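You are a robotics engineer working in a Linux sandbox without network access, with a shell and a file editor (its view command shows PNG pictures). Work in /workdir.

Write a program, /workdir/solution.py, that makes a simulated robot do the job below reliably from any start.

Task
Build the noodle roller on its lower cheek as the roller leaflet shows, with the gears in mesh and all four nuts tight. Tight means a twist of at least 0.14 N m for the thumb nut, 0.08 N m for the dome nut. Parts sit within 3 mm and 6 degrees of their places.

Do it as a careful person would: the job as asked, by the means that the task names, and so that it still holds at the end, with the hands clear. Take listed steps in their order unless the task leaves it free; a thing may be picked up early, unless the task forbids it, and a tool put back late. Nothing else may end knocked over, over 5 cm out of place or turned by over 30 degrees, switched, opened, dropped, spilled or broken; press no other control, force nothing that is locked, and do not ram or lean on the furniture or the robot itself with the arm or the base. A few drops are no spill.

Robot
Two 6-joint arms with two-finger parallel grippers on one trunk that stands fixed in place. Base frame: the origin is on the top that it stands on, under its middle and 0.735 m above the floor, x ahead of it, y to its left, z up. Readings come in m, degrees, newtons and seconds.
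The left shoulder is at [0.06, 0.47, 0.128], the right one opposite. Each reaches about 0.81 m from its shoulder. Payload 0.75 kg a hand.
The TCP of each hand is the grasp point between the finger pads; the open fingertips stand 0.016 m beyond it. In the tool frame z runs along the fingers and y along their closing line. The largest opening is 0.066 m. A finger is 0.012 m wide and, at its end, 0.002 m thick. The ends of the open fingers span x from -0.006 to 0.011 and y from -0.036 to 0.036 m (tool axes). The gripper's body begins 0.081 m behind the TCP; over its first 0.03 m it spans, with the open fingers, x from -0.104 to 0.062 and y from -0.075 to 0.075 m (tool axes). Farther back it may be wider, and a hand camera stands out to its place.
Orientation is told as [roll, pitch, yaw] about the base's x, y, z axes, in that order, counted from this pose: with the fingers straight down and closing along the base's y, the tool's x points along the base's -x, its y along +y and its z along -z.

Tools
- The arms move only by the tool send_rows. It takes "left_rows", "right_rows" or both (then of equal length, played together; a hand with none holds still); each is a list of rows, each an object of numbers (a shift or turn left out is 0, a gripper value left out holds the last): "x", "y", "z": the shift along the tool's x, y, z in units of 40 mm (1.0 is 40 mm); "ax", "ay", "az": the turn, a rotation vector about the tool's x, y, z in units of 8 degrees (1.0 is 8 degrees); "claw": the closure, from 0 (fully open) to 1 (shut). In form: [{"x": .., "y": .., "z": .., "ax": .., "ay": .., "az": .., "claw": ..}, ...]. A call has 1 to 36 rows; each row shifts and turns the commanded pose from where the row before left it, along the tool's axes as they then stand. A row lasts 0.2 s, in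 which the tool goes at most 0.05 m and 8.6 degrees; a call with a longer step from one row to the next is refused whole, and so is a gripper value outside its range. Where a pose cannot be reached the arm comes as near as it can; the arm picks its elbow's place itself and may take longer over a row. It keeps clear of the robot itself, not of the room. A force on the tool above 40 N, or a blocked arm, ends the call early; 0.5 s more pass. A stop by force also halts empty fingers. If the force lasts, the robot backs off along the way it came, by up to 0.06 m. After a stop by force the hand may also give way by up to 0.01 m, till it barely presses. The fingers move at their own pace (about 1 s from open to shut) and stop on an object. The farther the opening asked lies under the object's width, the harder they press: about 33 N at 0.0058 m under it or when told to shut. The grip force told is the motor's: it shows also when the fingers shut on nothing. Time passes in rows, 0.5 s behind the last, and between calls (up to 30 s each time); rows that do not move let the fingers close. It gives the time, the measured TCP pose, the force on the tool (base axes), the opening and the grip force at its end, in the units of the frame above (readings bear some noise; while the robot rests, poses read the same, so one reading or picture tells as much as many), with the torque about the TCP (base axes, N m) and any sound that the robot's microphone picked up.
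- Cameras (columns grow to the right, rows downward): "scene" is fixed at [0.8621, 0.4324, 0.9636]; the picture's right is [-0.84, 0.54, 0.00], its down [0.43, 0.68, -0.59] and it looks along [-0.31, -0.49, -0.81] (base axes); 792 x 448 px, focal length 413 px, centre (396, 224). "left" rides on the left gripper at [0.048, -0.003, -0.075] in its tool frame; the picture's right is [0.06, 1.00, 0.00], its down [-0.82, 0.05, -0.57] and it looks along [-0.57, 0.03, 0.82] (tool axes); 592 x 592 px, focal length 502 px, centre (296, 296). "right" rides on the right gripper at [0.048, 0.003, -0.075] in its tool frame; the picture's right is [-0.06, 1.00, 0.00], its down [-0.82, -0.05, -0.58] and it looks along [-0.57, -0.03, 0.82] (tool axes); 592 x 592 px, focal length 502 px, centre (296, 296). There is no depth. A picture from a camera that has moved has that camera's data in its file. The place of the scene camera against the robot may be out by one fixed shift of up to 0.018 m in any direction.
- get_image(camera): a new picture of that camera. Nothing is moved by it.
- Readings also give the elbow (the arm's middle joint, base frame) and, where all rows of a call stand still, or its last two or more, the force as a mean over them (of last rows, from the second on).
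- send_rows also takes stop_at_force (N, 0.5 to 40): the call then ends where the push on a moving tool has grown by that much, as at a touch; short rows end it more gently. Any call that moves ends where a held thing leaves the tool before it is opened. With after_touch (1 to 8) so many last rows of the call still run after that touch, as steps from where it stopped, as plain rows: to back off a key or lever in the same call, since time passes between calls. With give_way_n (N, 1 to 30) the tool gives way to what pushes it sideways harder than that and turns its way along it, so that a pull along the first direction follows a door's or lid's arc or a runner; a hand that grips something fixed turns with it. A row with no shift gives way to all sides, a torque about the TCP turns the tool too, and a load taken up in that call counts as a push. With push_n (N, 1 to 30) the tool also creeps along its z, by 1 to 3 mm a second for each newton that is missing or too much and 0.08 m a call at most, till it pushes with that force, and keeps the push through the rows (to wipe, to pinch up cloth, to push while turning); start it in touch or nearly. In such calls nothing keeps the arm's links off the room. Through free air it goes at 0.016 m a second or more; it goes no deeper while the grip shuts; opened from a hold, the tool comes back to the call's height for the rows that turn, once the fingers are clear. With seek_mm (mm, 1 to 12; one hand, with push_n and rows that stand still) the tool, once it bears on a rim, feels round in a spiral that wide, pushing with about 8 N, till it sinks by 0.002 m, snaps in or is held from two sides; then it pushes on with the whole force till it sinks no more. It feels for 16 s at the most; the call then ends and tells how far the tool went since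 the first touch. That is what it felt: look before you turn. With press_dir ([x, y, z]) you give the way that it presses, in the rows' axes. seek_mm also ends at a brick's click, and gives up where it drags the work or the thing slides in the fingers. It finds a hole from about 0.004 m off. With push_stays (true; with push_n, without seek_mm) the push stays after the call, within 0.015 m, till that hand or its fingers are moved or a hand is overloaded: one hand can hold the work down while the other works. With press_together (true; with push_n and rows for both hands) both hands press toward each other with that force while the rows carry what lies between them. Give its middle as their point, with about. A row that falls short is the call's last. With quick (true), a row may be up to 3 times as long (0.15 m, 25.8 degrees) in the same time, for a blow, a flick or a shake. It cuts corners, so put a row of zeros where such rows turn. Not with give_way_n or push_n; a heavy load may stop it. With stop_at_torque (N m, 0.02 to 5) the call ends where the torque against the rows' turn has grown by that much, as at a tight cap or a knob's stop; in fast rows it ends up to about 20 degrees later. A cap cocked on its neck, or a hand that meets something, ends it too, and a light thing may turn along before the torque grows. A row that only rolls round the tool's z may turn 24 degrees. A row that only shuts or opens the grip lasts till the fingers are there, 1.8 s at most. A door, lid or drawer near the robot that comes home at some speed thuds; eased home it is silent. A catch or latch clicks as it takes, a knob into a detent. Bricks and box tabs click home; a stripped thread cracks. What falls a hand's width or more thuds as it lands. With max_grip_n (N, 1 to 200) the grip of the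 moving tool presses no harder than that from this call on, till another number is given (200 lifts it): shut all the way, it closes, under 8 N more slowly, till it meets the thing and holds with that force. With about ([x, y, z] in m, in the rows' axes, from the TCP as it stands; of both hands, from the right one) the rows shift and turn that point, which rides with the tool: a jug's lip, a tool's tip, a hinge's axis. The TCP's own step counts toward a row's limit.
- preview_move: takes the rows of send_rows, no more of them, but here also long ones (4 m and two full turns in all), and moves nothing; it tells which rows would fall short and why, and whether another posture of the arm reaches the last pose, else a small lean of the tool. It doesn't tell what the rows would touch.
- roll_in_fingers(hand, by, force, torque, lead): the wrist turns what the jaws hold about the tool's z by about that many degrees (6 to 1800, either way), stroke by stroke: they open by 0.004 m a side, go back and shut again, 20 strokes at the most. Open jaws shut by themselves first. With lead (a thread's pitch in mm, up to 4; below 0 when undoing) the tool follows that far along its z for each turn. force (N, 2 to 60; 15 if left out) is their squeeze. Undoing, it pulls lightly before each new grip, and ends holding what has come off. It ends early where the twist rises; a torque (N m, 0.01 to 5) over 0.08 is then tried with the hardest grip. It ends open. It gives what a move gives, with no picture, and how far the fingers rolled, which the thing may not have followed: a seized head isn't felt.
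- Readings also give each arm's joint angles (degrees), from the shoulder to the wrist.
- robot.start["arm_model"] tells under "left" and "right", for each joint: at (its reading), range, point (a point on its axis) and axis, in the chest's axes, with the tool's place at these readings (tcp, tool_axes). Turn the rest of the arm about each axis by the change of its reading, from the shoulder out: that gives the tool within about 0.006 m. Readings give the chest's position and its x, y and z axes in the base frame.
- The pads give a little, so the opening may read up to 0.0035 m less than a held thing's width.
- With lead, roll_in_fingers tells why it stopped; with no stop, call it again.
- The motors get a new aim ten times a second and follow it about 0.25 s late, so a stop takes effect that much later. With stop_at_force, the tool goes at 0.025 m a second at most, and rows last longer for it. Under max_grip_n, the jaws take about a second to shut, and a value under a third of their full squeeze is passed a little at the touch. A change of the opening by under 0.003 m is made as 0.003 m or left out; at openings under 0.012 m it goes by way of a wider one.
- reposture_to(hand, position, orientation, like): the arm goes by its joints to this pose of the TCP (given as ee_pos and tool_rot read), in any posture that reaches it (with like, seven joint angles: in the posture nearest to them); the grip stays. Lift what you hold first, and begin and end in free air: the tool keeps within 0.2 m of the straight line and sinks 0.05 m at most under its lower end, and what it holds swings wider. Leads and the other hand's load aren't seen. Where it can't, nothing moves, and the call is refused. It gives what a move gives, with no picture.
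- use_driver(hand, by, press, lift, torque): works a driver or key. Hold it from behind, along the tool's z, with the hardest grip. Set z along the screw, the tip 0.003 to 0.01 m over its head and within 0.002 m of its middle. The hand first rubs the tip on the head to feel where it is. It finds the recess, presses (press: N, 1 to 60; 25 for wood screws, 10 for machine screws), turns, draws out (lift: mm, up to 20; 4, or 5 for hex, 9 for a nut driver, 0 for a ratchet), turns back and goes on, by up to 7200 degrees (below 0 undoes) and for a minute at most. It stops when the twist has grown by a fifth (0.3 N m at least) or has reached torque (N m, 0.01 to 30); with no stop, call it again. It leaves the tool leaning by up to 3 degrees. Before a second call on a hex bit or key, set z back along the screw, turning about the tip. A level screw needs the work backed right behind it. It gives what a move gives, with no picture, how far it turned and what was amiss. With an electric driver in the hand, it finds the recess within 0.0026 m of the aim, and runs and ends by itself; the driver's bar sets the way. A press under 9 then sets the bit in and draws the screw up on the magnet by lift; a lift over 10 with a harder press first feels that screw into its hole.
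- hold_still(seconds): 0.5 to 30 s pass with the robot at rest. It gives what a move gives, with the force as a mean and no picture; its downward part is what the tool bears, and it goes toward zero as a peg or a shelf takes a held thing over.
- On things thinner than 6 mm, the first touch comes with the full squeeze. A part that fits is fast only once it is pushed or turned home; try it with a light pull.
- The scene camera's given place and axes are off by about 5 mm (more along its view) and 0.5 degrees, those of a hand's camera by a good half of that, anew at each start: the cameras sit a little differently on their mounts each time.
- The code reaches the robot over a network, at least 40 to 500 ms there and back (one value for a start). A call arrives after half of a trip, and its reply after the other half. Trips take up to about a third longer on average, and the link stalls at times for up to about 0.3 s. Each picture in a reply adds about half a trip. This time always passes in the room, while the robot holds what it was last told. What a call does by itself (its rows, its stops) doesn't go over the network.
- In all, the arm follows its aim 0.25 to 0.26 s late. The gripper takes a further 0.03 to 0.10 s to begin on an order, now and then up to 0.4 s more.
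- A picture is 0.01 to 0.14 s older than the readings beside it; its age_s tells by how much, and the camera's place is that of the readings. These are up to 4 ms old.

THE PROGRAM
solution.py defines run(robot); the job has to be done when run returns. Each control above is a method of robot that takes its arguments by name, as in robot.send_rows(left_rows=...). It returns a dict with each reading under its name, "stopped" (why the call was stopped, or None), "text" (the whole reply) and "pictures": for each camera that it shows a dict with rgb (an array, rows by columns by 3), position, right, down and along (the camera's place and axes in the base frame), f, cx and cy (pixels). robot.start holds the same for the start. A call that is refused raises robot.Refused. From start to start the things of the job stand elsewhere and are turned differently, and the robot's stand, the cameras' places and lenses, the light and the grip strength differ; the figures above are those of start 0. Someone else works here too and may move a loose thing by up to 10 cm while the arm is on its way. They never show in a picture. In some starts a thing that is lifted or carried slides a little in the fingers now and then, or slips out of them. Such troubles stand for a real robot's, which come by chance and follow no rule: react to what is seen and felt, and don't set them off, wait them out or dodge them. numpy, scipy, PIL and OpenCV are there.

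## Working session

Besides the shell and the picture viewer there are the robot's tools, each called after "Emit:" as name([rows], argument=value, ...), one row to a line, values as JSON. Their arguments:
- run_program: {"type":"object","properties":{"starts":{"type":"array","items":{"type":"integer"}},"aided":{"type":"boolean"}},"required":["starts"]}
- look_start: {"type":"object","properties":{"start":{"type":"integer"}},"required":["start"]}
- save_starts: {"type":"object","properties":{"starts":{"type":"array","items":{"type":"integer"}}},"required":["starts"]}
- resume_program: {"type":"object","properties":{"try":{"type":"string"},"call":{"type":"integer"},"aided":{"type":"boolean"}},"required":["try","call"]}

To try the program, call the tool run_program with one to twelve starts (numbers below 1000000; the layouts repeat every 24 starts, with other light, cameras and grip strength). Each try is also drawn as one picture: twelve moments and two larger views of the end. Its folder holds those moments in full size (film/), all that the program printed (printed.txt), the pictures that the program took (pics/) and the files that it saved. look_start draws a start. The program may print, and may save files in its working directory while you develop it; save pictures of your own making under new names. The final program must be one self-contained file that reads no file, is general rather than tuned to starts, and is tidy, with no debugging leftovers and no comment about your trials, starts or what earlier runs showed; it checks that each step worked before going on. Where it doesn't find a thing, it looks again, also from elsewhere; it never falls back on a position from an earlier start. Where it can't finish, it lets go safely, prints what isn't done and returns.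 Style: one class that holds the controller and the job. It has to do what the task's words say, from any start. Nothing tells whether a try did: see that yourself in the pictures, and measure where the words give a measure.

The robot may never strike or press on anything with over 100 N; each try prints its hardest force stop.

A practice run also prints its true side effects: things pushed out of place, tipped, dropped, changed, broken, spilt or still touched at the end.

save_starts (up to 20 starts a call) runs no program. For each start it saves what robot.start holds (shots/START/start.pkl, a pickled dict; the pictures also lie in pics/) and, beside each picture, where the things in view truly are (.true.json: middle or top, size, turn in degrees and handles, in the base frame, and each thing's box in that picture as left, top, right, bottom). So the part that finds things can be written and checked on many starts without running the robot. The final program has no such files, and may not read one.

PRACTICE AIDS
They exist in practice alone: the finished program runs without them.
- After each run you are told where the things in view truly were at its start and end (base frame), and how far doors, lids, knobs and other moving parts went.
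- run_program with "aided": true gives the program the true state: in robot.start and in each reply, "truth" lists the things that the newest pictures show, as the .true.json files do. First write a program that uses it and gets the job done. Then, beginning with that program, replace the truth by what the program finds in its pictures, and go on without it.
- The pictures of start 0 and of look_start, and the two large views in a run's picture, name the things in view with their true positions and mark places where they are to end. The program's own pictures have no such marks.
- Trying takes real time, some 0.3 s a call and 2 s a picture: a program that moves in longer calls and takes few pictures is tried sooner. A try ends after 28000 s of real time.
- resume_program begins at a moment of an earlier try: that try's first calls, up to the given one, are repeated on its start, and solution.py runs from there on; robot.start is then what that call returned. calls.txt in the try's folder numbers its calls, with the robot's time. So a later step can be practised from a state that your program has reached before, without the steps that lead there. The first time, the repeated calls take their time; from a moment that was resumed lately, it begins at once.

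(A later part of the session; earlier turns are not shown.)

```bash
cd /workdir && wc src/*.py && ls runs | tail -15
```

```text
run 022: first batch with new nut code (CAP minutes in exp/full.py)
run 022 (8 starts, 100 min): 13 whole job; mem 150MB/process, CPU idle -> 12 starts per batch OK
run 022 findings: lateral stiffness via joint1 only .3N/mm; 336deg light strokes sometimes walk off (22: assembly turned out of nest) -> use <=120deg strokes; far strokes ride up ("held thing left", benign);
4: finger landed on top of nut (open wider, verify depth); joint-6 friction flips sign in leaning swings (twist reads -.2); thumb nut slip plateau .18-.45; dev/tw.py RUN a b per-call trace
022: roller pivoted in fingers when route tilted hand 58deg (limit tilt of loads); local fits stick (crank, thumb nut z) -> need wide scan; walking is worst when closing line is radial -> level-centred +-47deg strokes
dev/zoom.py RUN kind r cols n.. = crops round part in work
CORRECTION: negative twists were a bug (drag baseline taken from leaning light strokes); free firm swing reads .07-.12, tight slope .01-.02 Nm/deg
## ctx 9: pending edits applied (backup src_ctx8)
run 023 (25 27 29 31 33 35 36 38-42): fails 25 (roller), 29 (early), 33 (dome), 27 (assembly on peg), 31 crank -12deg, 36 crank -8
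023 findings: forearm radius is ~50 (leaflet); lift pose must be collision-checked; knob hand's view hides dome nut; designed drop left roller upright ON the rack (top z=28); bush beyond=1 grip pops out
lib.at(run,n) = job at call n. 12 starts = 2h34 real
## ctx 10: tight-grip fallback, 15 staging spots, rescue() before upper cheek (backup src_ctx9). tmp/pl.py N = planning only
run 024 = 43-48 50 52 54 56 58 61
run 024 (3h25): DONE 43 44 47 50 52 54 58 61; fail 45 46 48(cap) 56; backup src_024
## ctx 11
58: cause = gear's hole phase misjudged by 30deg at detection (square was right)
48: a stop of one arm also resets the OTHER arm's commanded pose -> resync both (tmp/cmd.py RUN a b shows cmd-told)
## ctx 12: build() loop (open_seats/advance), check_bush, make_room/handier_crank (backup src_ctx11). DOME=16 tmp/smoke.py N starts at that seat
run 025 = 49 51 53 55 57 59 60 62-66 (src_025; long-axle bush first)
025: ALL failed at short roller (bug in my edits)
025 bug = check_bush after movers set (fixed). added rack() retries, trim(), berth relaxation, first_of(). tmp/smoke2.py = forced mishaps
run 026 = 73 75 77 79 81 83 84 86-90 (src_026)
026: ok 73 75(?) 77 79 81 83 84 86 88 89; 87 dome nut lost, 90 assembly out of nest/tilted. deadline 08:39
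   284   1624  11653 src/a_geometry.py
   221   1614  12164 src/b_shapes.py
   604   4166  32987 src/c_vision.py
   429   2707  23259 src/d_control.py
    97    645   5447 src/e_finding.py
   232   1698  14212 src/f_planning.py
   319   2145  18229 src/g_handling.py
   180   1088   9846 src/h_nuts.py
   113    451   4640 src/i_job.py
  2479  16138 132437 total
025_start64
025_start65
025_start66
026_start73
026_start75
026_start77
026_start79
026_start81
026_start83
026_start84
026_start86
026_start87
026_start88
026_start89
026_start90
```

```bash
cd /workdir && cat src/h_nuts.py src/i_job.py
```

```text
    # ------------------------------------------------------------ screwing

    def wrist_torque(self, arm):
        """How hard the wrist is turning clockwise."""
        return -forward(arm, arm.told)[:3, 2] @ self.reply[f"{arm.hand}_torque"]

    def nut_height(self, arm, nut):
        """Sees how far above its seat the nut stands."""
        nut.pose = shift(z=(nut.home - nut.seat.pose)[2, 3]) @ self.seat_pose(nut)
        share = self.inspect(arm, nut)
        off = (nut.pose - self.seat_pose(nut))[:3, 3]
        LOG('height', off * 1e3, 'was %.1f' % ((nut.home - nut.seat.pose)[2, 3] * 1e3))
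        if share < 0.3 or norm(off[:2]) > 3 * MM:
            raise Trouble(f"the {nut.kind} is not seen on its thread")
        nut.home = shift(z=max(off[2], 0)) @ nut.seat.pose
        return max(off[2], 0)

    def begin_stroke(self, nut, stance, height, firm=False):
        """Brings the open jaws round the nut, ready for a stroke, and returns that stroke."""
        arm = stance.arm
        stroke = self.stroke(nut, stance, height, self.obstacles(arm, nut), firm)
        if not stroke.length:
            raise Trouble(f"there is no room to turn the {nut.kind}")
        swung_back = about(self.seat_pose(nut)[:3, 3], spin("z", -stroke.first))
        start = (swung_back if firm else shift(z=-stance.rise)) @ stroke.tool
        depth = (inverse(start) @ self.tool(arm))[2, 3]
        if depth < -7 * MM:
            self.open_for(arm, start, THREADS[nut.kind].width)
            self.settle(arm, start @ shift(z=depth))
        self.glide(arm, start, 16 * MM)
        self.settle(arm, start)
        LOG('stroke %d %d' % (stroke.first, stroke.last), 'bite %.1f' % (stroke.worth / stroke.length * 1e3 - 10), 'q3 %d' % arm.told[2], 'rise %.1f' % (stance.rise * 1e3))
        return stroke

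    def run_down(self, nut, stance, height):
        """Turns the nut some way down with a light grip; tells whether it should be on its seat by now.

        The jaws shut only a little below its width, so they cannot shove it if they lose it.
        """
        arm, thread = stance.arm, THREADS[nut.kind]
        target = height - 3 * MM if height > 3.5 * MM else -0.3 * MM
        stroke, rises = self.begin_stroke(nut, stance, max(target, 0)), []
        aim = self.aim_for(arm, self.solve(arm, shift(z=-stance.rise) @ stroke.tool))
        first, last = aim @ spin("z", [stroke.first, stroke.last])
        while height > target and len(rises) < 16:
            self.send(arm, [thread.width + JAW_PLAY, first, thread.width - 3.5 * MM, last], max_grip_n=8)
            strayed = (self.tool(arm) - stroke.tool)[:3, 3]
            rises.append(strayed[2])
            LOG(' roll T%d' % (1e3 * self.wrist_torque(arm)), 'w%.1f' % (arm.width * 1e3), self.reply[arm.hand + '_grip_force'], strayed * 1e3)
            if arm.width < thread.width - 2.3 * MM:
                break
            height += stance.attitude[2, 2] * thread.pitch * stroke.length / 360
            nut.home = shift(z=max(height, 0)) @ nut.seat.pose
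            if abs(sum(rises[-2:])) > 6 * MM or norm(strayed[:2]) > 3 * MM:
                break
        stance.rise = np.clip(stance.rise + sum(rises) / (len(rises) + 2), -2 * MM, 3 * MM)
        self.send(arm, [thread.width + JAW_PLAY, aim @ spin("z", stroke.first / 3)], max_grip_n=200)
        stance.drags.append(0.01 - self.wrist_torque(arm))
        return height <= 0

    @staticmethod
    def is_tight(twists, wanted):
        """Whether the last of these noisy readings show a twist; the fewer they are, the further they must exceed it."""
        counts = np.arange(1, len(twists) + 1)
        margins = np.where(counts < 24, 0.17 / np.sqrt(counts), 0)
        return (np.cumsum(twists[::-1]) / counts > wanted + margins)[1:].any()

    def tighten(self, nut, stance):
        """Twists the nut with the hardest grip; tells whether it has come tight."""
        arm, thread, twists = stance.arm, THREADS[nut.kind], stance.twists
        for _ in range(4):
            stroke, turned, tight = self.begin_stroke(nut, stance, 0, firm=True), 0, False
            self.jaws(arm, thread.width - JAW_PLAY)
            centre = placed(inverse(self.tool(arm)) @ self.seat_pose(nut), (0, 0, thread.top - 4.5 * MM))
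            while not tight and turned < stroke.length and arm.width > thread.width - 3 * MM:
                step = min(5 if sum(twists[-2:]) > thread.twist else 8, stroke.length - turned + 2)
                swing = about(placed(self.tool(arm), centre), spin("z", -step))
                self.glide(arm, swing @ self.tool(arm), 14 * MM, centre, push=0)
                if turned:
                    twists.append((self.wrist_torque(arm) - np.median(stance.drags)) / -stance.attitude[2, 2])
                LOG(' twist %d - %d' % (self.wrist_torque(arm) * 1e3, np.median(stance.drags) * 1e3), 'w%.1f' % (arm.width * 1e3), (placed(self.tool(arm), centre) - placed(self.seat_pose(nut), (0, 0, thread.top - 4.5 * MM))) * 1e3)
                turned, tight = turned + step, self.is_tight(twists, thread.twist)
            self.jaws(arm, thread.width + JAW_PLAY)
            if tight or turned < stroke.length:
                break
        return tight

    def hold_knob(self, hold, nut):
        arm, (crank,) = hold.arm, self.fitted("crank")
        self.make_way(arm, crank.pose @ hold.tool)
        self.jaws(arm, KNOB.width + JAW_PLAY)
        self.travel(arm, self.solve(arm, shift(z=LIFT) @ crank.pose @ hold.tool))
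        self.nut_height(arm, nut)
        self.glide(arm, shift(z=3 * MM) @ crank.pose @ hold.tool)
        self.settle(arm, crank.pose @ hold.tool)
        self.jaws(arm, 0, max_grip_n=12)
        if abs(arm.width - KNOB.width) > 3 * MM:
            raise Trouble("the fingers missed the crank's knob")
        self.glide(arm, self.tool(arm), push=0)

    def leave_knob(self, arm, nut):
        self.jaws(arm, KNOB.width + JAW_PLAY, max_grip_n=200)
        self.make_way(arm, *shift(z=[0, LIFT]) @ self.tool(arm))
        self.glide(arm, shift(z=LIFT) @ self.tool(arm))
        self.nut_height(arm, nut)

    def aim_crank(self, nut, aside=0):
        """Swings the crank by its knob to where the leaflet shows it, or so many degrees aside from there."""
        def swing():
            angle = np.clip(wrapped(yaw_of(crank.seat.pose) + aside - yaw_of(crank.home)), -22, 22)
            knobs = (crank.pose @ spin("z", [0, angle]) @ shift(*KNOB.centre))[:, :3, 3]
            return angle, shift(*knobs[1] - knobs[0])

        (crank,) = self.fitted("crank")
        for _ in range(8):
            angle, motion = swing()
            LOG('crank off %.1f' % angle)
            if abs(angle) < (6 if aside else 3):
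                return
            at_end = solids_at(inverse(motion), self.solids(crank))
            hold = min((self.knob_hold(arm, at_end) for arm in self.arms.values()), key=lambda hold: hold.cost)
            if hold.cost == np.inf:
                break
            self.hold_knob(hold, nut)
            angle, motion = swing()
            self.glide(hold.arm, motion @ self.tool(hold.arm), 3 * MM, push=0)
            for part in self.fitted():
                if part.kind in TURNING:
                    part.home = part.home @ spin("z", angle * np.sign(part.home[1, 3]))
            self.leave_knob(hold.arm, nut)
        raise Trouble("the crank cannot be turned to its place")

    def make_room(self, nut):
        """The stance for turning a nut; a crank that cramps the hands badly is first swung aside."""
        stance = self.nut_stance(nut)
        if nut.kind == "dome nut":
            aside = self.handier_crank(nut, stance.cost - SWING_COST * (1 + len(self.failures)))
            LOG('aside', aside, stance.cost)
            if aside is not None:
                self.aim_crank(nut, aside)
                stance = self.nut_stance(nut)
        if stance.arm is None:
            raise Trouble(f"there is no room to turn the {nut.kind}")
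        return stance

    def screw(self, nut):
        """Runs a nut down its thread and tightens it; for the dome nut, the other hand keeps the crank from turning."""
        stance = self.make_room(nut)
        arm, height = stance.arm, (nut.home - nut.seat.pose)[2, 3]
        tool = self.over_nut(nut, stance.attitude, height, 8 * MM)
        LOG('screw', arm.hand, '%d' % (180 - tilt_of(tool)), 'c%d' % stance.cost)
        if stance.hold:
            self.hold_knob(stance.hold, nut)
        else:
            self.make_way(arm, *tool @ spin("z", (-135, -45, 45, 135)))
        self.jaws(arm, THREADS[nut.kind].width + JAW_PLAY, max_grip_n=200)
        self.travel(arm, self.solve(arm, tool @ shift(z=-HOVER)))
        heights, seated = [], False
        while True:
            if stance.hold and stance.hold.arm.width < KNOB.width - 3 * MM:
                raise Trouble("the crank's knob has slipped out of the fingers")
            heights.append(self.nut_height(arm, nut))
            if len(heights) > 7 and min(heights[-7:]) > min(heights[:-7]) - 0.3 * MM:
                raise Trouble(f"the {nut.kind} does not come tight")
            try:
                if seated and heights[-1] < 0.8 * MM and self.tighten(nut, stance):
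                    break
                seated = self.run_down(nut, stance, heights[-1])
            except Trouble:
                if not any(words in self.reply["text"] for words in ("left the tool", "out of reach")):
                    raise
                self.jaws(arm, THREADS[nut.kind].width + JAW_PLAY, max_grip_n=200)
                self.regain(arm)
        self.glide(arm, tool @ shift(z=-HOVER))
        if self.nut_height(arm, nut) > 1.5 * MM:
            raise Trouble(f"the {nut.kind} has jammed above its seat")
        nut.home, nut.tight = nut.seat.pose, True
        if stance.hold:
            self.leave_knob(stance.hold.arm, nut)

    # ------------------------------------------------------------ the sequence

    def recover(self):
        """After a mishap: frees both hands, and sees where the part in work has got to."""
        for arm in self.arms.values():
            part, arm.friction, arm.doubt = arm.held, np.zeros((6, 2)), FRICTION_DOUBT
            if part:
                self.jaws(arm, 0)
                part.pose = self.tool(arm) @ part.grip
                if arm.width < 2 * MM:
                    arm.held = part.holder = None
            elif self.reply[f"{arm.hand}_grip_force"] > 2:
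                self.jaws(arm, arm.width + JAW_PLAY)
            self.regain(arm)
        while self.in_work:
            part = self.in_work[0]
            if part.holder:
                self.put_aside(part.holder)
            elif part.home is None and not (part.seat and self.find_on_mate(part)):
                self.refind(part)
            self.in_work.pop(0)

    def open_seats(self):
        """The steps of the leaflet that are not done, in their order."""
        done = [part.seat for part in self.fitted() if part.tight or part.kind not in THREADS]
        return [seat for seat in SEATS if all(seat is not other for other in done)]

    def first_of(self, seats):
        """The step to do next; the two lower bushes are fitted in the order that is the easier one."""
        def cost(first, second):
            plan = self.choose(first)
            if plan is None:
                return np.inf
            bush, lying = plan.part, plan.part.pose
            bush.pose = bush.home = first.pose
            sequel = self.choose(second)
            bush.pose, bush.home = lying, None
            LOG('order', plan.cost, sequel and sequel.cost)
            return plan.cost + (sequel.cost if sequel else HOPELESS)

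        return seats[1] if len(seats) == len(SEATS) and cost(seats[1], seats[0]) < cost(*seats[:2]) else seats[0]

    def next_move(self, seat):
        plan = seat.kind == "upper cheek" and self.rescue() or self.choose(seat)
        if plan is None:
            self.search_bench(len(self.failures) + 1)
            plan = self.choose(seat)
        if plan is None:
            raise Trouble(f"no {seat.kind} is found within reach")
        return plan

    def advance(self, seat):
        """Makes one move toward a step of the leaflet: a part is put in or put handier, or a nut is screwed down."""
        nuts = [part for part in self.fitted() if part.seat is seat]
        LOG(quiet=self.failures or CHECK(self, 'screw' if nuts else seat.kind))
        if nuts:
            self.screw(*nuts)
            return
        plan = self.next_move(seat)
        self.in_work = [plan.part]
        self.pick(plan)
        if plan.goal is None:
            self.insert(plan.arm)
        else:
            self.set_down(plan.arm, plan.goal @ plan.turn)
        self.in_work = []

    def build(self):
        """Works through the leaflet, trying anew after a mishap, and leaves the crank as the leaflet shows it."""
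        troubled, moves = False, Counter()
        while True:
            try:
                if troubled:
                    self.recover()
                troubled, seats = False, self.open_seats()
                moves[len(seats)] += 1
                if not seats:
                    return self.aim_crank(*self.fitted("dome nut"))
                if moves[len(seats)] > MOST_MOVES:
                    break
                self.advance(self.first_of(seats))
                if len(self.open_seats()) < len(seats):
                    self.failures = []
            except Exception:
                LOG('TROUBLE', WHY())
                self.failures.append(self.tool(self.last_moved))
                if len(self.failures) > MISHAPS:
                    raise
                troubled = True
        raise Trouble(f"the {seats[0].kind} cannot be brought to its seat")

    def withdraw(self):
        """Lets go of everything and takes both hands away."""
        for step in (self.recover, *[partial(self.park, arm) for arm in self.arms.values()] * 2):
            with suppress(Exception):
                step()

    def run(self):
        try:
            self.find_bench()
            for arm in self.arms.values():
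                self.survey(arm)
            self.detect(self.views)
            self.build()
        except Exception as trouble:
            left_to_do = [seat.kind for seat in self.open_seats()] + ["setting the crank's direction"]
            print(f"Stopped: {trouble}. Not done: {', '.join(left_to_do)}.")
        self.withdraw()


def run(robot):
    RollerBuilder(robot).run()
```

```bash
cd /workdir && cat src/d_control.py
```

```text
# ---------------------------------------------------------------- the job

SURVEY = [(30, 50, 15, 0), (-10, -20, 35, 10), (-50, 190, 15, 0), (-70, 370, 15, 0), (70, 390, 15, 0), (220, 370, 10, 10),
          (220, 200, 10, 15), (210, 30, 10, 20), (40, 30, 0, 35), (220, 120, -25, 35), (210, 330, 25, 30),
          (40, 400, 30, 25), (-70, 340, -20, 25), (-30, 150, -30, 30)]
POSTS = [(0, 0.3), (-30, 0.3), (0, 0.36), (-30, 0.38)]
LIFT, HOVER, JAW_PLAY, BERTH = 25 * MM, 18 * MM, 7 * MM, 14 * MM
REGRIP_COST, TIGHT_COST, SWING_COST, HOPELESS = 8.0, 25.0, 25.0, 120.0
ASIDES = np.array([0, 0, 1.2, -1.2, 2.2, -2.2]) * MM
LIKELY_SHARE, SURE_SHARE = 0.59, 0.67
MISHAPS, MOST_MOVES = 5, 16
WARNINGS = ("out of reach", "leant on something")
ASSEMBLY_MIDDLE = np.array([15, 0, 95]) * MM


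class Trouble(Exception):
    """A step did not work."""


class RollerBuilder:
    def __init__(self, robot):
        self.robot = robot
        self.arms, self.parts, self.views, self.fixtures = {}, [], [], list(FIXTURES)
        self.assembly, self.stances, self.failures = np.eye(4), {}, []
        self.in_work, self.last_moved, self.chance = [], None, np.random.default_rng(0)
        for hand in HANDS:
            model = robot.start["arm_model"][hand]
            self.arms[hand] = Record(
                hand=hand, shoulder=np.round(robot.start["chest position"], 3) + model["point"][1], base=np.eye(4),
                offsets=np.zeros(6), friction=np.zeros((6, 2)), doubt=FRICTION_DOUBT, held=None)
        self.read(robot.start)
        for hand, arm in self.arms.items():
            arm.aim = forward(arm, arm.told)
            arm.mount = inverse(arm.aim) @ picture_pose(robot.start["pictures"][hand])

    # ------------------------------------------------------------ moving

    def read(self, reply):
        """Takes over a reply's readings; the tool's pose sharpens the rounded joint angles."""
        self.reply = reply
        for hand, arm in self.arms.items():
            told = np.delete(reply[f"{hand}_joint angles"], 2)
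            tool = forward(arm, told)
            turn = Rotation.from_euler("xyz", reply[f"{hand}_tool_rot"], degrees=True).as_matrix() * (-1, 1, -1)
            miss = np.r_[Rotation.from_matrix(turn @ tool[:3, :3].T).as_rotvec(), reply[f"{hand}_ee_pos"] - tool[:3, 3]]
            weights = 1 / np.repeat([6e-4, 0.12 * MM], 3)
            slopes = jacobian(arm, told) * weights[:, None]
            arm.told = told + np.linalg.solve(slopes.T @ slopes + np.eye(6) / 0.03 ** 2, slopes.T @ (miss * weights))
            arm.width = reply[f"{hand}_width"]

    @staticmethod
    def joints(arm):
        return arm.told + arm.offsets

    def other(self, arm):
        return self.arms[HANDS[arm.hand == "left"]]

    def tool(self, arm):
        return arm.base @ forward(arm, self.joints(arm))

    @staticmethod
    def solve(arm, poses):
        return backward(arm, inverse(arm.base) @ poses)

    @staticmethod
    def margin(arm, joints):
        return np.minimum(joint_margin(joints), joint_margin(joints - arm.offsets))

    @staticmethod
    def rows_to(arm, aim):
        """Rows that command a pose in the base frame, or else an opening of the jaws."""
        if np.isscalar(aim):
            return [{"claw": float(np.clip(1 - aim / 0.066, 0, 1))}]
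        rows, start, change = [], arm.aim, untwist(inverse(arm.aim) @ aim)
        fastest = 8.4 if norm(np.delete(change, 2)) > 1e-7 else 23.9
        for share in np.linspace(0, 1, 2 + int(max(np.divide(gap(start, aim), (0.045, fastest)))))[1:]:
            step = untwist(inverse(arm.aim) @ start @ twist(change * share))
            values = np.r_[np.degrees(step[:3]) / 8, step[3:] / 0.04].round(5)
            rows.append(dict(zip(("ax", "ay", "az", "x", "y", "z"), values.tolist())))
            arm.aim = arm.aim @ twist(step)
        return rows

    def send(self, arm, aims, **options):
        """Commands a series of poses and openings."""
        self.last_moved, rows = arm, [row for aim in aims for row in self.rows_to(arm, aim)]
        for first in range(0, len(rows), 36):
            self.read(self.robot.send_rows(**{f"{arm.hand}_rows": rows[first:first + 36]}, **options))
            warnings = [words for words in WARNINGS if words in self.reply["text"] and "x" in rows[-1]]
            amiss = self.reply["stopped"] or ", ".join(warnings)
            if amiss:
                arm.aim, arm.in_step, self.other(arm).in_step = forward(arm, arm.told), False, False
                raise Trouble(f"the {arm.hand} arm reported: {amiss}")

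    def synchronise(self, arm):
        """Makes the commanded pose known again by commanding it outright; for free air only."""
        turn = Rotation.from_matrix(arm.aim[:3, :3] * (-1, 1, -1)).as_euler("xyz", degrees=True)
        self.read(self.robot.reposture_to(hand=arm.hand, position=arm.aim[:3, 3].tolist(), orientation=turn.tolist(),
                                          like=np.insert(arm.told, 2, 0).tolist()))
        arm.in_step = True

    def regain(self, arm):
        """After a stop: rises a little from where the hand has got to."""
        if not arm.in_step:
            arm.aim = shift(z=3 * MM) @ self.aim_for(arm, self.joints(arm))
            self.synchronise(arm)

    @staticmethod
    def aim_for(arm, joints, slack=0, push=0):
        """The pose to command: as far past the joint angles as weight and friction hold each joint back.

        slack tells how each joint is moving, from -1 to 1; push is the downward force that the tool is to exert.
        """
        lever = jacobian(arm, joints, (0, 0, -0.1))[5]
        lead = LEAD + LEAD_PER_LEVER * lever + (DEAD_BAND - BAND_PER_LEVER * lever) * slack
        lead += (arm.friction[:, 0] * (1 - slack) + arm.friction[:, 1] * (1 + slack)) / 2
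        lead -= np.degrees(push * jacobian(arm, joints, FINGERTIP * (0, 0, 1))[5]) / STIFFNESS
        return forward(arm, joints - arm.offsets + lead)

    def follow(self, arm, path, push=None, point=FINGERTIP):
        """Runs through joint angles. Without a push the tool is in free air, and the friction is learnt.

        In free air a nearly straight arm comes to rest at a sure height only while it stretches, so it ends
        by righting the tool a little about a point.
        """
        slopes = jacobian(arm, path[-1], point)
        stretch = np.linalg.solve(slopes, np.r_[0.7 * slopes[:3, 1], 0, 0, 0])
        if push is None and stretch[2] < -1:
            path = [*path[:-1], *(path[-1] - back * (stretch + SAG / 4) for back in (2, 2, 1, 0))]
        start = before = self.joints(arm)
        slack, aims = np.zeros(6), []
        for joints in path:
            slack, before = np.clip(slack + (joints - before) / LEAST_MOTION, -1, 1), joints
            aims.append(self.aim_for(arm, joints, slack, push or 0))
        self.send(arm, aims)
        miss = before - self.joints(arm)
        miss -= stretch * (stretch @ miss) / (stretch @ stretch + 1)
        if push is None and np.abs(miss).max() < 1.8:
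            self.learn(arm, slack, miss, np.maximum(np.abs(self.joints(arm) - start), np.ptp(path, axis=0) - 0.5))

    @staticmethod
    def learn(arm, slack, miss, motion):
        """Kalman step for how far each joint has to be overdriven backward and forward."""
        forgotten = min(1.0, 0.03 + motion[:5].max() / 50)
        doubt, ways = arm.doubt + forgotten * (FRICTION_DOUBT - arm.doubt), np.c_[1 - slack, 1 + slack] / 2
        driven, stuck = ~STICKY | (np.abs(slack) > 0.8), STICKY & (motion < 0.03)
        shared = (doubt * ways[:, None]).sum(2)
        gain = shared * (driven / ((shared * ways).sum(1) + AIM_NOISE ** 2))[:, None]
        arm.friction = np.clip(arm.friction + gain * (miss + 0.15 * slack * stuck)[:, None], -1, 1)
        arm.doubt = doubt - (gain * ~stuck[:, None])[:, :, None] * shared[:, None]

    def line(self, arm, poses, point):
        """Joint angles for tool poses; a sticky joint is left alone where the others can place the point."""
        path, weights = [self.joints(arm)], 1 / np.r_[[np.radians(0.35)] * 3, 0.1 * MM, 0.1 * MM, 0.4 * MM]
        for exact in self.solve(arm, np.array(poses)):
            slopes, kept, best = jacobian(arm, exact, point) * weights[:, None], np.zeros(6, bool), exact
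            for joint in (2, 0, 1):
                kept[joint] = True
                change = (path[-1] - exact) * kept
                change[~kept] = np.linalg.lstsq(slopes[:, ~kept], -slopes @ change, rcond=None)[0]
                kept[joint] = norm(slopes @ change) < 1.5
                best = exact + change if kept[joint] else best
            path.append(best)
        return path[1:]

    def glide(self, arm, goal, step=8 * MM, point=FINGERTIP, push=None):
        """Goes to a pose, a point of the tool moving straight in steps of at most this length."""
        start = self.tool(arm) @ shift(*point)
        change = untwist(inverse(start) @ goal @ shift(*point))
        count = int(max(norm(change[3:]), 0.15 * norm(change[:3])) / step) + 1
        poses = [start @ twist(change * (k + 1) / count) @ shift(*-point) for k in range(count)]
        self.follow(arm, self.line(arm, poses, point), push, point)

    def settle(self, arm, goal, point=FINGERTIP):
        """Corrects the tool's pose until the sticky joints are right and a point of the tool is in its place."""
        held_up = 0
        for attempt in range(9):
            wanted = self.line(arm, [goal], point)[0] - self.joints(arm)
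            miss = placed(goal, point) - placed(self.tool(arm), point)
            if norm(miss) < (0.9 + attempt / 10) * MM and (attempt > 3 or np.abs(wanted[STICKY]).max() < 0.06):
                return
            held_up = held_up + 1 if miss[2] < -4.5 * MM else 0
            if held_up > 3:
                raise Trouble(f"the {arm.hand} hand has come down on something")
            self.glide(arm, goal, point=point)

    def jaws(self, arm, opening, **options):
        self.send(arm, [opening], **options)

    def open_for(self, arm, tool, width):
        """Opens the jaws as far beyond a part's width as there is room for in a pose."""
        joints, solids = self.solve(arm, tool), self.obstacles(arm)
        roomy = (width + play for play in (0.018, 0.012) if self.room(arm, joints, solids, width + play) > 0)
        self.jaws(arm, next(roomy, width + JAW_PLAY), max_grip_n=200)

    # ------------------------------------------------------------ keeping clear

    def solids(self, *skipped):
        """Everything that stands on the table."""
        return self.fixtures + [solid for part in self.parts if not part.holder and all(part is not s for s in skipped)
                                for solid in solids_at(part.pose, part.shape.solids)]

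    def body(self, arm, joints=None, opening=None):
        return solids_at(arm.base, arm_solids(arm, self.joints(arm) if joints is None else joints, opening or arm.width))

    def obstacles(self, arm, *skipped):
        return self.solids(*skipped) + self.body(self.other(arm))

    @staticmethod
    def room(arm, joints, solids, opening, load=np.zeros((0, 3)), caution=1.0):
        """How much room the arm has, with the points of a load in its tool frame."""
        elbow, wrist, tool = (arm.base @ link for link in links(arm, joints))
        limbs = np.vstack([placed(elbow, UPPER_ARM_BALLS), np.linspace(elbow[:3, 3], wrist[:3, 3], 10)])
        return min(clearance(limbs, LIMB_RADII + caution * 3 * MM, solids),
                   clearance(placed(tool, np.vstack([hand_points(opening), load])),
                             np.r_[caution * HAND_MARGIN, np.zeros(len(load))], solids))

    @staticmethod
    def between(arm, start, goal, distance=0.036, angle=7.5):
        """A straight way in joint space, in steps of at most this size, without its start."""
        poses = forward(arm, np.linspace(start, goal, 9))
        count = max(max(d / distance, a / angle) for d, a in map(gap, poses, poses[1:])) * 8
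        return np.linspace(start, goal, int(count) + 2)[1:]

    def passage(self, arm, ends, berth):
        """A test of straight ways in joint space; only what is near at one of the ends is given less berth there."""
        load = placed(arm.held.grip, arm.held.shape.points) if arm.held else np.zeros((0, 3))
        places, everything = forward(arm, ends)[:, :3, 3], self.obstacles(arm)

        def room(joints, solids):
            return self.room(arm, joints, solids, arm.width, load)

        def droop(joints):
            """How far a roller is tilted in the way in which its weight can turn it between the fingers."""
            tool = forward(arm, joints)
            return np.abs(np.cross((tool @ arm.held.grip)[:, :3, 2], tool[:, :3, 1])[:, 2]).max()

        def clear(joints):
            widening = berth / 0.12 * np.maximum(norm(forward(arm, joints)[:3, 3] - places) - 0.015, 0) - MM
            return room(joints, everything) > berth or all(
                room(joints, solids) > min(berth, *widening + spare) for spare, solids in groups.items())

        def free(a, b):
            steps = self.between(arm, a, b, 0.008, 4)
            if arm.held and "roller" in arm.held.kind and droop(steps) > max(0.35, droop(ends) + 0.05):
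                return False
            return all(clear(joints) for first in (4, 0, 2, 6, 1, 3, 5, 7) for joints in steps[first::8])

        groups = {}
        for solid in everything:
            groups.setdefault(tuple(room(end, [solid]) for end in ends), []).append(solid)
        return free

    def exits(self, arm, joints):
        """Ways straight up from a pose, as far as the arm reaches and nothing comes nearer."""
        solids, ways = self.obstacles(arm), [[joints]]
        spare = min(BERTH, self.room(arm, joints, solids, arm.width) - MM)
        for higher in self.solve(arm, shift(z=np.arange(1, 8) * 0.025) @ arm.base @ forward(arm, joints)):
            if self.margin(arm, higher) < 1 or self.room(arm, higher, solids, arm.width) < spare:
                break
            ways.append(ways[-1] + [higher])
        return ways

    def fits_in(self, arm, joints):
        return self.margin(arm, joints) > -7 and self.room(arm, joints, self.solids(), arm.width, caution=0) > -4 * MM

    def route(self, arm, goal, berth):
        """Corners of a free way to the goal, or None: ways branch out from both ends, straight up at first, until two meet."""
        ends = np.array([self.joints(arm), goal])
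        free, trees, chance = self.passage(arm, ends, berth), [self.exits(arm, end) for end in ends], self.chance

        def pairs():
            yield from sorted(product(*trees), key=lambda pair: len(pair[0]) ** 2 + len(pair[1]) ** 2)
            for side in np.arange(800) % 2:
                way = trees[side][chance.integers(len(trees[side]))]
                corner = way[-1] + chance.normal((0, -5, 3, 0, 0, 0), (4, 4, 7, 9, 9, 15)) * chance.uniform(0.3, 2.5)
                if self.margin(arm, corner) > 1 and free(way[-1], corner):
                    trees[side].append(way + [corner])
                    highest = sorted(trees[1 - side], key=lambda other: -forward(arm, other[-1])[2, 3])
                    for other in highest[0], highest[chance.integers(len(highest))]:
                        yield (other, trees[1][-1]) if side else (trees[0][-1], other)

        for out, back in pairs():
            if free(out[-1], back[-1]):
                way, rest = out[:1], out[1:] + back[::-1]
                while rest:
                    rest = rest[next((k for k in range(len(rest) - 1, 0, -1) if free(way[-1], rest[k])), 0):]
                    way.append(rest.pop(0))
                return way
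        return None

    def travel(self, arm, goal):
        self.regain(arm)
        if not self.fits_in(arm, goal) or self.room(arm, goal, self.body(self.other(arm)), arm.width) < 0:
            raise Trouble(f"the {arm.hand} arm cannot go there")
        way = self.route(arm, goal, BERTH) or self.route(arm, goal, 0.6 * BERTH) or self.route(arm, goal, 0.3 * BERTH)
        if way is None:
            raise Trouble(f"the {arm.hand} arm finds no free way")
        self.follow(arm, np.vstack([self.between(arm, a, b) for a, b in zip(way, way[1:])]))

    def park(self, arm):
        if np.abs(self.joints(arm) - PARKED)[:3].max() > 6:
            self.travel(arm, np.r_[PARKED[:5], self.joints(arm)[5]])

    def make_way(self, arm, *tools):
        """Sends the other hand to watch the assembly from a post that is clear of these poses of this hand."""
        def clear(joints, post):
            return self.room(arm, joints, self.body(other, post), FULL_OPENING, caution=5) > 0.01

        other, work = self.other(arm), self.solve(arm, np.array(tools))
        post = next((post for post in other.posts if all(clear(joints, post) for joints in work)), PARKED)
        if np.abs(self.joints(other) - post).max() > 4:
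            if not clear(self.joints(arm), post):
                self.park(arm)
            self.travel(other, post)
        if other.width < FULL_OPENING - 2 * MM:
            self.jaws(other, FULL_OPENING)

    # ------------------------------------------------------------ looking

    def snapshot(self, arm):
        view = make_view(self.robot.get_image(camera=arm.hand)["pictures"][arm.hand], self.tool(arm) @ arm.mount)
        view.arm, view.told, view.blockers = arm, arm.told, self.body(self.other(arm))
        mask_fingers(view, arm.mount, arm.width + (MM if arm.held else 0))
        return view

    def viewpoint(self, arm, target, swing, slant, distance, lowest=0.0):
        """Joint angles that aim the camera at a point, or None.

        It looks as nearly as it can at this slant from straight down, and swung aside from the arm's direction.
        """
        direction = spin("z", heading(target - placed(arm.base, arm.shoulder)) + swing) @ spin("y", 180 - slant)
        poses = leaning(*grid(np.arange(0, 360, 10), np.arange(-60, 90, 5)))
        cameras = poses @ arm.mount @ spin("x", 6)
        poses[:, :3, 3] = target - cameras[:, :3, 2] * distance - cameras[:, :3, 3]
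        joints = self.solve(arm, poses)
        cost = np.degrees(np.arccos(np.clip(cameras[:, :3, 2] @ direction[:3, 2], -1, 1)))
        cost += 0.04 * np.abs(joints - self.joints(arm)).sum(1)
        usable, solids = np.flatnonzero((self.margin(arm, joints) > 2) & (poses[:, 2, 3] > lowest)), self.obstacles(arm)
        return next((joints[index] for index in sorted(usable, key=cost.item)
                     if self.room(arm, joints[index], solids, FULL_OPENING) > 0.012), None)

    def look(self, arm, *aim, **options):
        """Takes a picture from a viewpoint; None where the arm does not get there."""
        joints = self.viewpoint(arm, *aim, **options)
        if joints is None:
            return None
        try:
            self.travel(arm, joints)
            self.jaws(arm, FULL_OPENING)
        except Trouble:
            LOG('TROUBLE look', WHY())
            self.regain(arm)
            return None
        return self.snapshot(arm)

    def sight(self, view, doubt):
        """Locates a hand camera's view on the board and keeps that for the arm's calibration."""
        cheeks = [part.pose for part in self.parts if "cheek" in part.kind and not part.holder]
        view.located, view.information = locate_camera(view, cheeks, self.solids(), doubt)

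    def calibrate(self, arm):
        """Fits the joints' offsets, the arm's place and the camera's turn to the located views."""
        views = [view for view in self.views if view.arm is arm]
        told, seen = np.array([view.told for view in views]), inverse(np.array([view.located for view in views]))
        floor = np.diag(np.repeat([np.radians(0.05), 0.2 * MM], 3) ** 2)
        weights = [np.linalg.cholesky(inverse(4 * inverse(view.information + np.eye(6)) + floor)).T for view in views]
        scales = np.r_[[3] * 6, np.radians([0.35, 0.35, 0]), 0.02, 0.02, 0.003, np.radians([0.3, 0.3])]

        def misfit(values):
            change = values * scales
            arm.offsets, arm.base = change[:6], self.base @ about(arm.shoulder, twist(change[6:12]))
            arm.mount = about(FINGERTIP, twist(np.r_[change[12:], 0, 0, 0, 0])) @ arm.first_mount
            off = seen @ arm.base @ forward(arm, told + arm.offsets) @ arm.mount
            off = np.c_[Rotation.from_matrix(off[:, :3, :3]).as_rotvec(), off[:, :3, 3]]
            return np.r_[(weights @ off[..., None]).ravel(), values]

        values = least_squares(misfit, 0 * scales, loss="soft_l1").x
        misfit(least_squares(misfit, values, loss="cauchy", f_scale=2).x)
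        for view in views:
            view.pose = arm.base @ forward(arm, view.told + arm.offsets) @ arm.mount

    def find_bench(self):
        """Moves the hands out of the scene camera's way and finds the board and the leaflet."""
        for arm in self.arms.values():
            way = [arm.told, arm.told - (0, 16, 0, 0, 0, 0), PARKED]
            self.follow(arm, np.vstack([self.between(arm, a, b) for a, b in zip(way, way[1:])]))
            self.synchronise(arm)
        picture = self.robot.get_image(camera="scene")["pictures"]["scene"]
        given = picture_pose(picture)
        self.scene = make_view(picture, given)
        board, match = find_board(self.scene)
        if match < 0.5:
            raise Trouble("the roller board is not to be seen")
        for kind, place in KIT_PLACES:
            self.add(kind, shift(*np.array(place) * MM))
        self.scene.pose = inverse(board) @ given
        self.sight(self.scene, 1)
        self.scene.pose = self.scene.located
        board = given @ inverse(self.scene.pose)
        self.base = inverse(shift(*board[:2, 3]) @ spin("z", yaw_of(board)))
        self.leaflet, = solids_at(find_leaflet(self.scene)[0], LEAFLET.solids)
        self.fixtures.append(self.leaflet)
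        for arm in self.arms.values():
            arm.base = self.base

    def add(self, kind, pose):
        """Notes a part; home is its pose in the assembly, once it belongs to that."""
        home = pose if kind in ("lower cheek", "rod") else None
        self.parts.append(Record(kind=kind, shape=SHAPES[kind], pose=pose, holder=None, seat=None, home=home,
                                 tight=False, least_share=0.4 if kind in ("thumb nut", "crank") else 0.52))

    def survey(self, arm):
        """Photographs the arm's half of the table, and calibrates the arm on these pictures."""
        side, given_mount, views = -SIDE[arm.hand], arm.mount, []
        for number, (x, y, swing, slant) in enumerate(SURVEY):
            target = np.array([x, side * y, 15]) * MM
            view = self.look(arm, target, side * swing, slant, 0.1 + 0.25 / np.cos(np.radians(slant)), lowest=0.22)
            if view is None:
                continue
            views.append(view)
            arm.first_mount = locate_mount(views, given_mount)
            self.sight(view, 5 if number < 2 else 1.5)
            self.views.append(view)
            self.calibrate(arm)
        self.park(arm)
        posts = [self.viewpoint(arm, ASSEMBLY_MIDDLE, side * swing, 62, distance) for swing, distance in POSTS]
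        arm.posts = [post for post in posts if post is not None]
```

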